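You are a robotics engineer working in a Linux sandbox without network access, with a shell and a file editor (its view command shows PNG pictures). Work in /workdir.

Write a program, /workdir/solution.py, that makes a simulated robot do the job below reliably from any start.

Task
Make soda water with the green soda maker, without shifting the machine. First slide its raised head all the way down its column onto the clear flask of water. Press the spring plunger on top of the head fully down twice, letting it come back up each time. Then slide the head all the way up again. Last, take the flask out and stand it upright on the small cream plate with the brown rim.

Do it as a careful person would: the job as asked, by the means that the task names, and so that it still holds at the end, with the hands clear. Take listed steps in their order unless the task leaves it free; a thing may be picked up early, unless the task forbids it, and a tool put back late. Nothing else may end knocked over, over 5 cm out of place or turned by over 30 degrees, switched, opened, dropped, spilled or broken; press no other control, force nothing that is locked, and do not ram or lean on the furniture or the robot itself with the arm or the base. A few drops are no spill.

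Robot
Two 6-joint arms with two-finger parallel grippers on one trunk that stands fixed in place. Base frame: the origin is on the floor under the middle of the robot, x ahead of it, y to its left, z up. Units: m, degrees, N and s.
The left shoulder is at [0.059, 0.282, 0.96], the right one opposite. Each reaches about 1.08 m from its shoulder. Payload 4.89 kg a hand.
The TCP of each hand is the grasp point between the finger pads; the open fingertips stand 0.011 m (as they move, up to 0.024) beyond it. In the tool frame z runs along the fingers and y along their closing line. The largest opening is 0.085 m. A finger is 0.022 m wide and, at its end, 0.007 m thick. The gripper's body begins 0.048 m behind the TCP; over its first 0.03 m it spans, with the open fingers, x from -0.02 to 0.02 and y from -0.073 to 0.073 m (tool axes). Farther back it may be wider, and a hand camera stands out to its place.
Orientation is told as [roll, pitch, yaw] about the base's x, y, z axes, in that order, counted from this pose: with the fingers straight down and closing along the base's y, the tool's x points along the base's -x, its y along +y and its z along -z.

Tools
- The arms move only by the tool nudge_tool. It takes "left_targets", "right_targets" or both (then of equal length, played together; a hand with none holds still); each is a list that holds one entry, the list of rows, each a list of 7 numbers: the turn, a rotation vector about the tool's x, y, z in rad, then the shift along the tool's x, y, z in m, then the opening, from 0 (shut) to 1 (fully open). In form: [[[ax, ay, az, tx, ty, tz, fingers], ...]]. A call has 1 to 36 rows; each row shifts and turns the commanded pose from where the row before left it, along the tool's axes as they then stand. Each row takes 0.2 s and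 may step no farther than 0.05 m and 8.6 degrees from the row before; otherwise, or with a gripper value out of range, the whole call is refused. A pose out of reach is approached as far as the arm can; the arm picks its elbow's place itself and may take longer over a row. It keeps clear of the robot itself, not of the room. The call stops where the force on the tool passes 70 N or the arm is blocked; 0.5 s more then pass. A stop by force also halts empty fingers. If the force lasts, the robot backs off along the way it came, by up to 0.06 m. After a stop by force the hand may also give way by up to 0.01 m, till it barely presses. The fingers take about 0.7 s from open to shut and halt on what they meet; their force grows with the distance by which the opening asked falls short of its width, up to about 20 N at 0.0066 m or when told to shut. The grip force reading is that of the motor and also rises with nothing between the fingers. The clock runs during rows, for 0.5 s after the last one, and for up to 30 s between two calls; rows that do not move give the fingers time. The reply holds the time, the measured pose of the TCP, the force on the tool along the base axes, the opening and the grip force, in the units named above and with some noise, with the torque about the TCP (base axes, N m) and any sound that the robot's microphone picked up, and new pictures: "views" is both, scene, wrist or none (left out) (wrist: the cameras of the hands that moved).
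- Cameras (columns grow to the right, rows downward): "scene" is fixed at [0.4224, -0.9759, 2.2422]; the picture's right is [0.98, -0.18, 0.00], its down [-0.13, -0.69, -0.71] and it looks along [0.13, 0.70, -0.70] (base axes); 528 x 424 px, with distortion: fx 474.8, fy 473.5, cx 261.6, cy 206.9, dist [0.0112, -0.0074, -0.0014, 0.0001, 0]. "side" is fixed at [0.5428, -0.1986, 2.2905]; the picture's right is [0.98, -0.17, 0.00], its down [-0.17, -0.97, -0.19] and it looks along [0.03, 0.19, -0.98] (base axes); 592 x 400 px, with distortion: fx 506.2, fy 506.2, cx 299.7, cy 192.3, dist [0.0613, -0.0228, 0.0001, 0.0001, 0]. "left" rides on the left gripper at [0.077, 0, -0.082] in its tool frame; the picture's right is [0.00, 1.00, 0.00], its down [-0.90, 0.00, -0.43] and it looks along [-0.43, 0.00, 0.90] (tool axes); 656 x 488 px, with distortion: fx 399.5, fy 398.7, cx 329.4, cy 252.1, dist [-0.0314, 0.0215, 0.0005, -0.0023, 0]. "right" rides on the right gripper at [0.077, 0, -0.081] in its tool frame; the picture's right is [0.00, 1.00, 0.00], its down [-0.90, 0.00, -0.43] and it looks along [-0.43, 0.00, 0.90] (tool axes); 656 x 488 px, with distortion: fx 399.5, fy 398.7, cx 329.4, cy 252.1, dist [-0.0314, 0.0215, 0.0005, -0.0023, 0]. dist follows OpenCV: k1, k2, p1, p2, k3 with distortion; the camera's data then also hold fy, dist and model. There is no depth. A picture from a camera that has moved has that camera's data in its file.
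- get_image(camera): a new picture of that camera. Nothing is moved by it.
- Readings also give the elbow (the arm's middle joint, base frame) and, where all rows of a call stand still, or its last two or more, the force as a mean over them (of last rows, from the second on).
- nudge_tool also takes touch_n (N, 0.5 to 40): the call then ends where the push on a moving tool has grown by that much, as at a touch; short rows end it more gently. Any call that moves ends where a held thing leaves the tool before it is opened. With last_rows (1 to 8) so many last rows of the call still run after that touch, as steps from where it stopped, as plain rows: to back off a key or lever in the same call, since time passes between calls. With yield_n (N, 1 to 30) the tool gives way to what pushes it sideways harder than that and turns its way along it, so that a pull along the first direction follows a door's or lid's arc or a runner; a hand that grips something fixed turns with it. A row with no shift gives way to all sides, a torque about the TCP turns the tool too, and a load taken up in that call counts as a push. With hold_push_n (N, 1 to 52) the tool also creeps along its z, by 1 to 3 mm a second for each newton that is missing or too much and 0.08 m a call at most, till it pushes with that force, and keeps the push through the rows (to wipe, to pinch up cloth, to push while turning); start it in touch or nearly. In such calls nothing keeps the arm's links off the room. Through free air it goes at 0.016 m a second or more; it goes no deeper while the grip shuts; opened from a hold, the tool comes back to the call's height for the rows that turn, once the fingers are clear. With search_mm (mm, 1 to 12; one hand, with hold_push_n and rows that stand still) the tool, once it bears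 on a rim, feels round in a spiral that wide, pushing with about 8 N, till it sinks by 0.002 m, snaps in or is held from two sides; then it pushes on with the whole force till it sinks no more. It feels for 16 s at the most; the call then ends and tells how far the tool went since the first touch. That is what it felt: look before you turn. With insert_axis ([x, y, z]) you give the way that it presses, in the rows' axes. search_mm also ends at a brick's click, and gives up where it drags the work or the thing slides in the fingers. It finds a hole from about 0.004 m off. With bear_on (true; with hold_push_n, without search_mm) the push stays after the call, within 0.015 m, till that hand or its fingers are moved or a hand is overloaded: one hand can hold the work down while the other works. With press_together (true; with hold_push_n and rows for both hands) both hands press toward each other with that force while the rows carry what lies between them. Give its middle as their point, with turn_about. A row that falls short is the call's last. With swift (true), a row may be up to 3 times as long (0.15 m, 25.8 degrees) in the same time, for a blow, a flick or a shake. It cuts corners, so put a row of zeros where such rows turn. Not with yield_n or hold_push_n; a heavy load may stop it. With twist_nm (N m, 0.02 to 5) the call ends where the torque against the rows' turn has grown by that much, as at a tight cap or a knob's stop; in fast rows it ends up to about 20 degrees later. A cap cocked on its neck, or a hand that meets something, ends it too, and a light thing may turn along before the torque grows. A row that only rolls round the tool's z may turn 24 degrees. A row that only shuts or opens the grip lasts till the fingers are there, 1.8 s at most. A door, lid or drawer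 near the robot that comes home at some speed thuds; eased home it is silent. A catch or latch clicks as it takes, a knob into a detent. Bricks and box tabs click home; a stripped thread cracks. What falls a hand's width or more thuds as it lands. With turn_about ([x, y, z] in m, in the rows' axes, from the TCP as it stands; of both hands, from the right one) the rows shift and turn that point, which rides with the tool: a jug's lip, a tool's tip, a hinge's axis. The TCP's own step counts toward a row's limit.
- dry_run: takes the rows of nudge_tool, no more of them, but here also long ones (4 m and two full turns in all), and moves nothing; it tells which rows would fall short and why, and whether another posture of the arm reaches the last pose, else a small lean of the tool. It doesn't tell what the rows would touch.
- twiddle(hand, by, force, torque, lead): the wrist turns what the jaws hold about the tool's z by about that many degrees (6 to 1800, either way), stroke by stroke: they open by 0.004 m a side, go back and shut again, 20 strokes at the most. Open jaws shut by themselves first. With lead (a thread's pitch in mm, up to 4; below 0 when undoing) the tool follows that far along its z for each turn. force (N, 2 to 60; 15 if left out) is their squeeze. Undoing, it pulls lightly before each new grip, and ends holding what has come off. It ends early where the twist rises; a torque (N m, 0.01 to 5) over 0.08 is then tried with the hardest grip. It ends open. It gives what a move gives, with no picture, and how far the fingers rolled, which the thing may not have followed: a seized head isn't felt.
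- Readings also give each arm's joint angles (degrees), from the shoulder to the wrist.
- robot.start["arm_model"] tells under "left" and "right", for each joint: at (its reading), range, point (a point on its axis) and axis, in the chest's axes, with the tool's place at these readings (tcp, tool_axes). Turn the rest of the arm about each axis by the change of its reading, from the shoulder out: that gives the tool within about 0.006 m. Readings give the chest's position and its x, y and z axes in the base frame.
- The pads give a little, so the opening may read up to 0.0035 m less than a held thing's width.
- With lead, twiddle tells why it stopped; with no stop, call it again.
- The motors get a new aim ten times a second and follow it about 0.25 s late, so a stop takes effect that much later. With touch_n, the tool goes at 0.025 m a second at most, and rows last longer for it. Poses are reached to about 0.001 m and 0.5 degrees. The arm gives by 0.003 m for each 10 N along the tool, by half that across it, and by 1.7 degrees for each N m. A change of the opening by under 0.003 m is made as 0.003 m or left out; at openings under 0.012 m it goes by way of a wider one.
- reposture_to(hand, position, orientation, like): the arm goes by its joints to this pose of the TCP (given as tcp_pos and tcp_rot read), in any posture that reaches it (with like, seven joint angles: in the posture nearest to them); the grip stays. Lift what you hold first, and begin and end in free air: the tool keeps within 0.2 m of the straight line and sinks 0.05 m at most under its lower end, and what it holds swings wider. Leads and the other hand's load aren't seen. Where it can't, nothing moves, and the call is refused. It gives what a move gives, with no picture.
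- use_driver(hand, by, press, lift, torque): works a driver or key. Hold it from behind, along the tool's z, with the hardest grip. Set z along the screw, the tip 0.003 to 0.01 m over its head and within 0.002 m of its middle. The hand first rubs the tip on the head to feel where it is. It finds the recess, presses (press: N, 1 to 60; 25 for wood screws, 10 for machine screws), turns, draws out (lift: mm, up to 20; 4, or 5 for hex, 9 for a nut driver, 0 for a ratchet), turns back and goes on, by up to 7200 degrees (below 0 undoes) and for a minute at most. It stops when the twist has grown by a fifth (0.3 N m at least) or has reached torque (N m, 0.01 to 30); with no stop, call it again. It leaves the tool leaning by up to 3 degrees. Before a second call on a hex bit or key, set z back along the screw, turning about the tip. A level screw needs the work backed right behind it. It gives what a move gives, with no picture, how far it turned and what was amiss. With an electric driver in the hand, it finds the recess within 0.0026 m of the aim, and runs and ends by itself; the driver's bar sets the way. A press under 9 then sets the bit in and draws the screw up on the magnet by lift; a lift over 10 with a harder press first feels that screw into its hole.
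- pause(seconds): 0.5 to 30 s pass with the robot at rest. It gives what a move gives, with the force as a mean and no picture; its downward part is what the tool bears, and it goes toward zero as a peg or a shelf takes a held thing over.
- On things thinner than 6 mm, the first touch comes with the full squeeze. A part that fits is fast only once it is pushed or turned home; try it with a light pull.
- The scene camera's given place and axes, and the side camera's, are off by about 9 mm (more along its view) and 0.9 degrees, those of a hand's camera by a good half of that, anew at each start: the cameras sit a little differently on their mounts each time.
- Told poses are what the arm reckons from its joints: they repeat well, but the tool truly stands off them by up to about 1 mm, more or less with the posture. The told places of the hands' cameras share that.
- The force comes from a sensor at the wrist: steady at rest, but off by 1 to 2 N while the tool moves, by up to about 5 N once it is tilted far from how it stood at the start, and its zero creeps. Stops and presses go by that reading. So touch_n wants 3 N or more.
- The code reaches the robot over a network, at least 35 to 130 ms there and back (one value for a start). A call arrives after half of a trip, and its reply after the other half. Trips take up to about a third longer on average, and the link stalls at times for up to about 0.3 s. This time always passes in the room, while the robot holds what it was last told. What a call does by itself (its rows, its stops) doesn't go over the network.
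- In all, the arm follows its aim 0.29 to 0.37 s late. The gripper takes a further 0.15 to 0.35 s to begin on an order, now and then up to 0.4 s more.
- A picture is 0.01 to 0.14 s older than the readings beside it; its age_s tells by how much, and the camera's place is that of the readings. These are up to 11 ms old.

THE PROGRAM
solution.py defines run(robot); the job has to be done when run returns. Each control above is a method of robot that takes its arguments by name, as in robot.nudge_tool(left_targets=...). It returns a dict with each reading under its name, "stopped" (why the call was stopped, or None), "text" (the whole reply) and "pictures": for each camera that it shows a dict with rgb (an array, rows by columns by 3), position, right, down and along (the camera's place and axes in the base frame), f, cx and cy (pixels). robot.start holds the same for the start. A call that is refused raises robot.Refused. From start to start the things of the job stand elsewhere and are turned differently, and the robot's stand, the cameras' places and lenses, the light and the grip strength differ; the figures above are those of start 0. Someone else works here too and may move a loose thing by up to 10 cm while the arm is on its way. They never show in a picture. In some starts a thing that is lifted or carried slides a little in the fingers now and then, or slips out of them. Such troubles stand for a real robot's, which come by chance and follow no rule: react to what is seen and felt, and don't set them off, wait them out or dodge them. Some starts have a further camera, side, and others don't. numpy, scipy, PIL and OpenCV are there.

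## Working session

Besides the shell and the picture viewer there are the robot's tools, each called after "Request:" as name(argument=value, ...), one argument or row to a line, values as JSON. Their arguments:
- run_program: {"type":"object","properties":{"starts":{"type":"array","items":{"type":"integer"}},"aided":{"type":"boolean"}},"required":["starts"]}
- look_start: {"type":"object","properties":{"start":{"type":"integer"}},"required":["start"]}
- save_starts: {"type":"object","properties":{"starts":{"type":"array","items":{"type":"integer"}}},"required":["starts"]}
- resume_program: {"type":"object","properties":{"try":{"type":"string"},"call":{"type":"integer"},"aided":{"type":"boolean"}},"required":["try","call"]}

Start 0 reads:
clock: 0.0
left_tcp_pos: [0.513, 0.282, 1.2295]
left_tcp_rot: [0.0, 0.0, 0.0]
left_ft_force: [0.0, 0.0, 0.0]
left_moment: [0.0, 0.0, 0.0]
left_width: 0.0852
left_grasp_force: 0.0
left_joint angles: [0.5, -3.8, 0.0, 80.9, 77.1, 90.0, 0.5]
left_elbow: [0.032, 0.413, 1.3839]
right_tcp_pos: [0.5126, -0.282, 1.2296]
right_tcp_rot: [0.0, 0.0, 0.0]
right_ft_force: [0.0, 0.0, 0.0]
right_moment: [0.0, 0.0, 0.0]
right_width: 0.0852
right_grasp_force: 0.1
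right_joint angles: [0.5, -3.8, 0.0, 80.9, 77.1, 90.0, 0.5]
right_elbow: [0.0318, -0.4128, 1.3841]
chest position: [0.0002, -0.0, 0.9598]
chest axes: [[1.0, 0.0, 0.0], [0.0, 1.0, 0.0], [0.0, 0.0, 1.0]]
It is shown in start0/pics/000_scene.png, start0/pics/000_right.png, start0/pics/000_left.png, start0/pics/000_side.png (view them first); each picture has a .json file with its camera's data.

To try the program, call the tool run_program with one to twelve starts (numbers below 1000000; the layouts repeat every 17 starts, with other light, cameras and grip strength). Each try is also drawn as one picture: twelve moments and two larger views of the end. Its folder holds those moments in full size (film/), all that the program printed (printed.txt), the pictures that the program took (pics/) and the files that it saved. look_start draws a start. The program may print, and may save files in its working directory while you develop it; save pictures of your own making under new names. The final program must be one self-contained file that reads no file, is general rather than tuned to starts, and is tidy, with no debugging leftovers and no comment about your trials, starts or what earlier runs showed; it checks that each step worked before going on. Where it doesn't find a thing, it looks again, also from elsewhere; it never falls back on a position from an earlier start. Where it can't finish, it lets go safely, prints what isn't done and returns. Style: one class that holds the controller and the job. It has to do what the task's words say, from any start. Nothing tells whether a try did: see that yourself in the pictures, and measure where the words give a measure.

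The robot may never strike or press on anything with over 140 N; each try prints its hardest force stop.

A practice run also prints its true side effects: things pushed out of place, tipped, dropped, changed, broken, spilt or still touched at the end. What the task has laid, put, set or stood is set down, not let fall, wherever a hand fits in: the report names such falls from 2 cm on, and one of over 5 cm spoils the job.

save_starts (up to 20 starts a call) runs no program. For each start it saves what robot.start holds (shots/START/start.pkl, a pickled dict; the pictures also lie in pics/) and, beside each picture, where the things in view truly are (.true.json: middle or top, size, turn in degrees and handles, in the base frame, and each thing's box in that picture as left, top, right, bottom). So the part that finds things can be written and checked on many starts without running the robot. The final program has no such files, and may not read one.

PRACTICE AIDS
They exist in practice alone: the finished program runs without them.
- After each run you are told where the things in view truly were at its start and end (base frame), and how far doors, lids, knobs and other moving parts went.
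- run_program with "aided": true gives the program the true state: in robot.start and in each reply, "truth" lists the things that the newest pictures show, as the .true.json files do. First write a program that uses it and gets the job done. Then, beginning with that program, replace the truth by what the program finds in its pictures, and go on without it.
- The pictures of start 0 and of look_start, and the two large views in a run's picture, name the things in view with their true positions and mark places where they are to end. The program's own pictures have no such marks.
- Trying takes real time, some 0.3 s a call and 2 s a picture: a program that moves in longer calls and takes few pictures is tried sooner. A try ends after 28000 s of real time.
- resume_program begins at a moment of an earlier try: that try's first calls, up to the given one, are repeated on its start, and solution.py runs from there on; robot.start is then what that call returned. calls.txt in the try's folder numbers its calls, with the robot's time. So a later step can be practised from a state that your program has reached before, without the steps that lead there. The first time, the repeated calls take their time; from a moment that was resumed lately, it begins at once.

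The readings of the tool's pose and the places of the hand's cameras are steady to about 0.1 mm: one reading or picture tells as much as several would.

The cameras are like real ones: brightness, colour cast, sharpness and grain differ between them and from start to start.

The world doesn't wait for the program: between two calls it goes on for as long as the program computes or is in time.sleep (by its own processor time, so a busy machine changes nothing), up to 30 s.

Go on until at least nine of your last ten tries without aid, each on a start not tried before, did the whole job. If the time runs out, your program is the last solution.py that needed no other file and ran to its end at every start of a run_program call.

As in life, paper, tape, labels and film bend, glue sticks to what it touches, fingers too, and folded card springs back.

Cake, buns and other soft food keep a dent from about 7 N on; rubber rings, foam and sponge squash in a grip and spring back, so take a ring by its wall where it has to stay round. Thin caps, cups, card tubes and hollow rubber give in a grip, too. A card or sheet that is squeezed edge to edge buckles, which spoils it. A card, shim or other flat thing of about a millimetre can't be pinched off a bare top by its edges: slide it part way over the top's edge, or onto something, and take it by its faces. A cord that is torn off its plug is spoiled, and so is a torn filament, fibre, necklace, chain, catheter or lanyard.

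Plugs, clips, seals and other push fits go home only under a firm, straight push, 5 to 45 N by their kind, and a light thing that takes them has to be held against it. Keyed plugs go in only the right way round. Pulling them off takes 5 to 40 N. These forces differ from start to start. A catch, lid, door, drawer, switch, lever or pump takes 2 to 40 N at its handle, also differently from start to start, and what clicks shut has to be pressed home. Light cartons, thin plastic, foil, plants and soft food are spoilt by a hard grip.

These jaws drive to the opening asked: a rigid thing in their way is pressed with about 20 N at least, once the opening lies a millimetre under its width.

```bash
cd /workdir; ls -la . start0 start0/pics; cat start0/pics/*.json; nproc; free -g; python3 -c "import numpy, scipy, cv2, PIL; print(numpy.__version__, scipy.__version__, cv2.__version__, PIL.__version__)"
```

```text
.:
total 16
drwxr-xr-x  4 agent agent 4096 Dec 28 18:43 .
drwxr-xr-x 22 root  root  4096 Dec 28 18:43 ..
drwxr-xr-x  2 agent agent 4096 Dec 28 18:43 pics
drwxr-xr-x  3 agent agent 4096 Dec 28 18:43 start0

start0:
total 12
drwxr-xr-x 3 agent agent 4096 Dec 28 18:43 .
drwxr-xr-x 4 agent agent 4096 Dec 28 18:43 ..
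drwxr-xr-x 2 agent agent 4096 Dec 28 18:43 pics

start0/pics:
total 1644
drwxr-xr-x 2 agent agent   4096 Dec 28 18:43 .
drwxr-xr-x 3 agent agent   4096 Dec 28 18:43 ..
-rw-r--r-- 1 agent agent    274 Jan  1  1970 000_left.json
-rw-r--r-- 1 agent agent 426642 Jan  1  1970 000_left.png
-rw-r--r-- 1 agent agent    275 Jan  1  1970 000_right.json
-rw-r--r-- 1 agent agent 422813 Jan  1  1970 000_right.png
-rw-r--r-- 1 agent agent    276 Jan  1  1970 000_scene.json
-rw-r--r-- 1 agent agent 404215 Jan  1  1970 000_scene.png
-rw-r--r-- 1 agent agent    277 Jan  1  1970 000_side.json
-rw-r--r-- 1 agent agent 395719 Jan  1  1970 000_side.png
{"position": [0.4357, 0.2813, 1.3121], "right": [-0.0014, 1.0, 0.0001], "down": [0.9025, 0.0012, 0.4307], "along": [0.4307, 0.0007, -0.9025], "f": 399.5, "cx": 329.4, "cy": 252.1, "fy": 398.7, "dist": [-0.0314, 0.0215, 0.0005, -0.0023, 0], "model": "radial", "age_s": 0.038}{"position": [0.435, -0.2822, 1.3096], "right": [-0.0005, 1.0, -0.0006], "down": [0.9021, 0.0007, 0.4314], "along": [0.4314, -0.0003, -0.9021], "f": 399.5, "cx": 329.4, "cy": 252.1, "fy": 398.7, "dist": [-0.0314, 0.0215, 0.0005, -0.0023, 0], "model": "radial", "age_s": 0.03}{"position": [0.4224, -0.9759, 2.2422], "right": [0.9838, -0.1792, 0.0], "down": [-0.1257, -0.69, -0.7128], "along": [0.1278, 0.7013, -0.7013], "f": 474.8, "cx": 261.6, "cy": 206.9, "fy": 473.5, "dist": [0.0112, -0.0074, -0.0014, 0.0001, 0], "model": "radial", "age_s": 0.044}{"position": [0.5428, -0.1986, 2.2905], "right": [0.9847, -0.1742, 0.0], "down": [-0.1709, -0.9661, -0.1934], "along": [0.0337, 0.1905, -0.9811], "f": 506.2, "cx": 299.7, "cy": 192.3, "fy": 506.2, "dist": [0.0613, -0.0228, 0.0001, 0.0001, 0], "model": "radial", "age_s": 0.032}2
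               total        used        free      shared  buff/cache   available
Mem:               3           0           3           0           0           3
Swap:              0           0           0
2.3.5 1.16.1 4.12.0 12.3.0
```

View /workdir/start0/pics/000_scene.png

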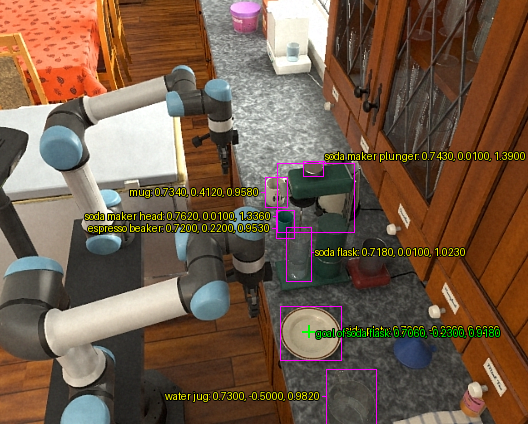

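View /workdir/start0/pics/000_right.png

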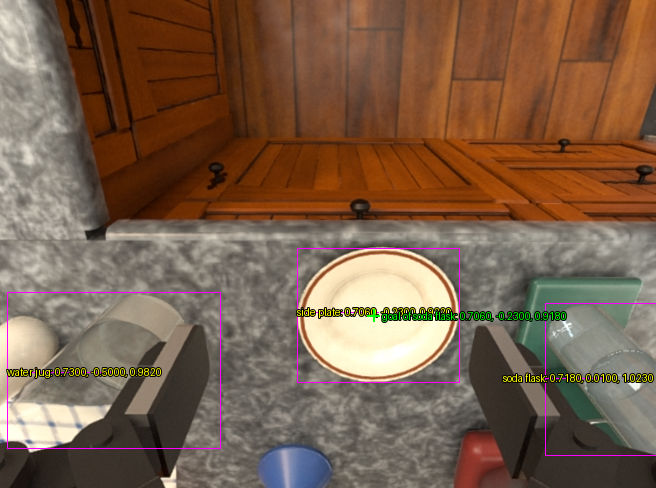

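View /workdir/start0/pics/000_left.png

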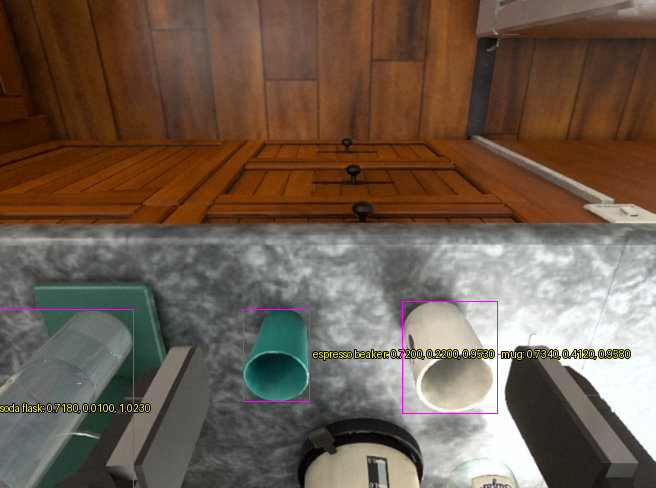

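View /workdir/start0/pics/000_side.png

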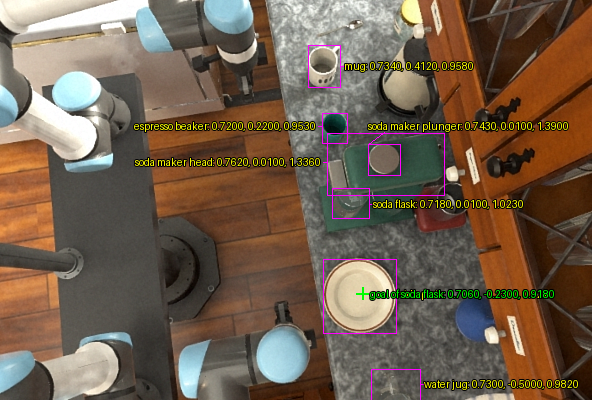

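Request:
save_starts(
  starts=[0,1,2,3,4,5,6,7,8,9,10,11,12,13,14,15,16],
)

```text
shots/0: start.pkl, pics/000_scene.true.json, pics/000_right.true.json, pics/000_left.true.json, pics/000_side.true.json
shots/1: start.pkl, pics/000_scene.true.json, pics/000_right.true.json, pics/000_left.true.json, pics/000_side.true.json
shots/2: start.pkl, pics/000_scene.true.json, pics/000_right.true.json, pics/000_left.true.json, pics/000_side.true.json
shots/3: start.pkl, pics/000_scene.true.json, pics/000_right.true.json, pics/000_left.true.json, pics/000_side.true.json
shots/4: start.pkl, pics/000_scene.true.json, pics/000_right.true.json, pics/000_left.true.json, pics/000_side.true.json
shots/5: start.pkl, pics/000_scene.true.json, pics/000_right.true.json, pics/000_left.true.json, pics/000_side.true.json
shots/6: start.pkl, pics/000_scene.true.json, pics/000_right.true.json, pics/000_left.true.json, pics/000_side.true.json
shots/7: start.pkl, pics/000_scene.true.json, pics/000_right.true.json, pics/000_left.true.json, pics/000_side.true.json
shots/8: start.pkl, pics/000_scene.true.json, pics/000_right.true.json, pics/000_left.true.json, pics/000_side.true.json
shots/9: start.pkl, pics/000_scene.true.json, pics/000_right.true.json, pics/000_left.true.json, pics/000_side.true.json
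shots/10: start.pkl, pics/000_scene.true.json, pics/000_right.true.json, pics/000_left.true.json, pics/000_side.true.json
shots/11: start.pkl, pics/000_scene.true.json, pics/000_right.true.json, pics/000_left.true.json, pics/000_side.true.json
shots/12: start.pkl, pics/000_scene.true.json, pics/000_right.true.json, pics/000_left.true.json, pics/000_side.true.json
shots/13: start.pkl, pics/000_scene.true.json, pics/000_right.true.json, pics/000_left.true.json, pics/000_side.true.json
shots/14: start.pkl, pics/000_scene.true.json, pics/000_right.true.json, pics/000_left.true.json, pics/000_side.true.json
shots/15: start.pkl, pics/000_scene.true.json, pics/000_right.true.json, pics/000_left.true.json, pics/000_side.true.json
shots/16: start.pkl, pics/000_scene.true.json, pics/000_right.true.json, pics/000_left.true.json, pics/000_side.true.json
```

```bash
cd /workdir; ls shots/0 shots/0/pics; cat shots/0/pics/000_scene.true.json; echo; python3 -c "
import pickle
s=pickle.load(open('shots/0/start.pkl','rb'))
for k,v in s.items():
    if k=='pictures':
        for c,p in v.items():
            print(c,{a:(b if a!='rgb' else b.shape) for a,b in p.items()})
    else: print(k,repr(v))
"
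```

```text
shots/0:
pics
start.pkl

shots/0/pics:
000_left.json
000_left.png
000_left.true.json
000_right.json
000_right.png
000_right.true.json
000_scene.json
000_scene.png
000_scene.true.json
000_side.json
000_side.png
000_side.true.json
{"time_s": 0.0, "things": [{"name": "soda maker head", "centre": [0.762, 0.01, 1.336], "handles": [[0.66, 0.01, 1.322]], "moves": "slides", "axis": [0.0, 0.0, 1.0], "now": 0.1584, "shut_open": [0.0, 0.16], "box": [277, 163, 354, 232]}, {"name": "soda maker plunger", "centre": [0.743, 0.01, 1.39], "handles": [[0.743, 0.01, 1.396]], "moves": "slides", "axis": [0.0, 0.0, -1.0], "now": -0.0, "shut_open": [0.0, 0.012], "box": [303, 161, 323, 176]}, {"name": "soda flask", "centre": [0.718, 0.01, 1.023], "size": [0.074, 0.074, 0.19], "yaw": 0.0, "tilt": 0, "foot_top_z": [0.928, 1.118], "box": [286, 227, 311, 281]}, {"name": "side plate", "centre": [0.706, -0.23, 0.922], "size": [0.19, 0.19, 0.024], "yaw": -146.0, "tilt": 0, "foot_top_z": [0.91, 0.934], "box": [280, 306, 341, 360]}, {"name": "espresso beaker", "centre": [0.72, 0.22, 0.953], "size": [0.066, 0.063, 0.085], "yaw": 0.0, "tilt": 0, "foot_top_z": [0.91, 0.995], "box": [276, 210, 294, 238]}, {"name": "mug", "centre": [0.734, 0.412, 0.958], "size": [0.117, 0.078, 0.095], "yaw": 40.0, "tilt": 0, "foot_top_z": [0.91, 1.005], "handles": [[0.774, 0.445, 0.964]], "box": [265, 177, 287, 207]}, {"name": "water jug", "centre": [0.73, -0.5, 0.982], "size": [0.173, 0.12, 0.145], "yaw": 90.0, "tilt": 0, "foot_top_z": [0.91, 1.055], "handles": [[0.73, -0.42, 0.99]], "box": [326, 369, 376, 426]}]}
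stopped None
text 'clock: 0.0\nleft_tcp_pos: [0.513, 0.282, 1.2295]\nleft_tcp_rot: [0.0, 0.0, 0.0]\nleft_ft_force: [0.0, 0.0, 0.0]\nleft_moment: [0.0, 0.0, 0.0]\nleft_width: 0.0852\nleft_grasp_force: 0.0\nleft_joint angles: [0.5, -3.8, 0.0, 80.9, 77.1, 90.0, 0.5]\nleft_elbow: [0.032, 0.413, 1.3839]\nright_tcp_pos: [0.5126, -0.282, 1.2296]\nright_tcp_rot: [0.0, 0.0, 0.0]\nright_ft_force: [0.0, 0.0, 0.0]\nright_moment: [0.0, 0.0, 0.0]\nright_width: 0.0852\nright_grasp_force: 0.1\nright_joint angles: [0.5, -3.8, 0.0, 80.9, 77.1, 90.0, 0.5]\nright_elbow: [0.0318, -0.4128, 1.3841]\nchest position: [0.0002, -0.0, 0.9598]\nchest axes: [[1.0, 0.0, 0.0], [0.0, 1.0, 0.0], [0.0, 0.0, 1.0]]'
clock 0.0
left_tcp_pos [0.513, 0.282, 1.2295]
left_tcp_rot [0.0, 0.0, 0.0]
left_ft_force [0.0, 0.0, 0.0]
left_moment [0.0, 0.0, 0.0]
left_width 0.0852
left_grasp_force 0.0
left_joint angles [0.5, -3.8, 0.0, 80.9, 77.1, 90.0, 0.5]
left_elbow [0.032, 0.413, 1.3839]
right_tcp_pos [0.5126, -0.282, 1.2296]
right_tcp_rot [0.0, 0.0, 0.0]
right_ft_force [0.0, 0.0, 0.0]
right_moment [0.0, 0.0, 0.0]
right_width 0.0852
right_grasp_force 0.1
right_joint angles [0.5, -3.8, 0.0, 80.9, 77.1, 90.0, 0.5]
right_elbow [0.0318, -0.4128, 1.3841]
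chest position [0.0002, -0.0, 0.9598]
chest axes [[1.0, 0.0, 0.0], [0.0, 1.0, 0.0], [0.0, 0.0, 1.0]]
scene {'position': array([ 0.4224, -0.9759,  2.2422]), 'right': array([ 0.9838, -0.1792,  0.    ]), 'down': array([-0.1257, -0.69  , -0.7128]), 'along': array([ 0.1278,  0.7013, -0.7013]), 'f': 474.8, 'cx': 261.6, 'cy': 206.9, 'fy': 473.5, 'dist': array([ 0.0112, -0.0074, -0.0014,  0.0001,  0.    ]), 'model': 'radial', 'age_s': 0.044, 'rgb': (424, 528, 3)}
right {'position': array([ 0.435 , -0.2822,  1.3096]), 'right': array([-5.e-04,  1.e+00, -6.e-04]), 'down': array([9.021e-01, 7.000e-04, 4.314e-01]), 'along': array([ 4.314e-01, -3.000e-04, -9.021e-01]), 'f': 399.5, 'cx': 329.4, 'cy': 252.1, 'fy': 398.7, 'dist': array([-0.0314,  0.0215,  0.0005, -0.0023,  0.    ]), 'model': 'radial', 'age_s': 0.03, 'rgb': (488, 656, 3)}
left {'position': array([0.4357, 0.2813, 1.3121]), 'right': array([-1.4e-03,  1.0e+00,  1.0e-04]), 'down': array([0.9025, 0.0012, 0.4307]), 'along': array([ 4.307e-01,  7.000e-04, -9.025e-01]), 'f': 399.5, 'cx': 329.4, 'cy': 252.1, 'fy': 398.7, 'dist': array([-0.0314,  0.0215,  0.0005, -0.0023,  0.    ]), 'model': 'radial', 'age_s': 0.038, 'rgb': (488, 656, 3)}
side {'position': array([ 0.5428, -0.1986,  2.2905]), 'right': array([ 0.9847, -0.1742,  0.    ]), 'down': array([-0.1709, -0.9661, -0.1934]), 'along': array([ 0.0337,  0.1905, -0.9811]), 'f': 506.2, 'cx': 299.7, 'cy': 192.3, 'fy': 506.2, 'dist': array([ 0.0613, -0.0228,  0.0001,  0.0001,  0.    ]), 'model': 'radial', 'age_s': 0.032, 'rgb': (400, 592, 3)}
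arm_model {'left': {'at': [0.49, -3.77, 0.0, 80.88, 77.09, 90.01, 0.52], 'range': [[-170.0, 170.0], [-95.0, 112.0], [0.0, 0.0], [2.0, 164.0], [-66.0, 273.0], [-170.0, 170.0], [-175.0, 175.0]], 'point': [[0.06, 0.42, 0.0], [0.0588, 0.282, 0.0], [0.0588, 0.282, 0.0], [0.032, 0.4132, 0.4241], [0.4141, 0.41, 0.5115], [0.413, 0.283, 0.5115], [0.513, 0.2821, 0.4115]], 'axis': [[0.0, 0.0, -1.0], [0.0086, 1.0, 0.0], [0.0, 0.0, 0.0], [0.0086, 1.0, 0.0], [-0.0086, -1.0, 0.0], [1.0, -0.0086, -0.0003], [0.0003, -0.0001, 1.0]], 'slides': [False, False, False, False, False, False, False], 'tcp': [0.5129, 0.2821, 0.2694], 'tool_axes': [[-1.0, -0.0005, 0.0003], [-0.0005, 1.0, 0.0001], [-0.0003, 0.0001, -1.0]]}, 'right': {'at': [0.5, -3.83, 0.0, 80.94, 77.12, 90.01, 0.52], 'range': [[-170.0, 170.0], [-95.0, 112.0], [0.0, 0.0], [2.0, 164.0], [-66.0, 273.0], [-170.0, 170.0], [-175.0, 175.0]], 'point': [[0.06, -0.42, 0.0], [0.0588, -0.282, 0.0], [0.0588, -0.282, 0.0], [0.0316, -0.4132, 0.4241], [0.4137, -0.4099, 0.5115], [0.4126, -0.2829, 0.5115], [0.5126, -0.282, 0.4115]], 'axis': [[0.0, 0.0, 1.0], [-0.0088, 1.0, 0.0], [0.0, 0.0, 0.0], [-0.0088, 1.0, 0.0], [0.0088, -1.0, 0.0], [-1.0, -0.0088, -0.0001], [0.0001, -0.0001, -1.0]], 'slides': [False, False, False, False, False, False, False], 'tcp': [0.5126, -0.2821, 0.2694], 'tool_axes': [[-1.0, 0.0003, -0.0001], [0.0003, 1.0, -0.0001], [0.0001, -0.0001, -1.0]]}}
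```

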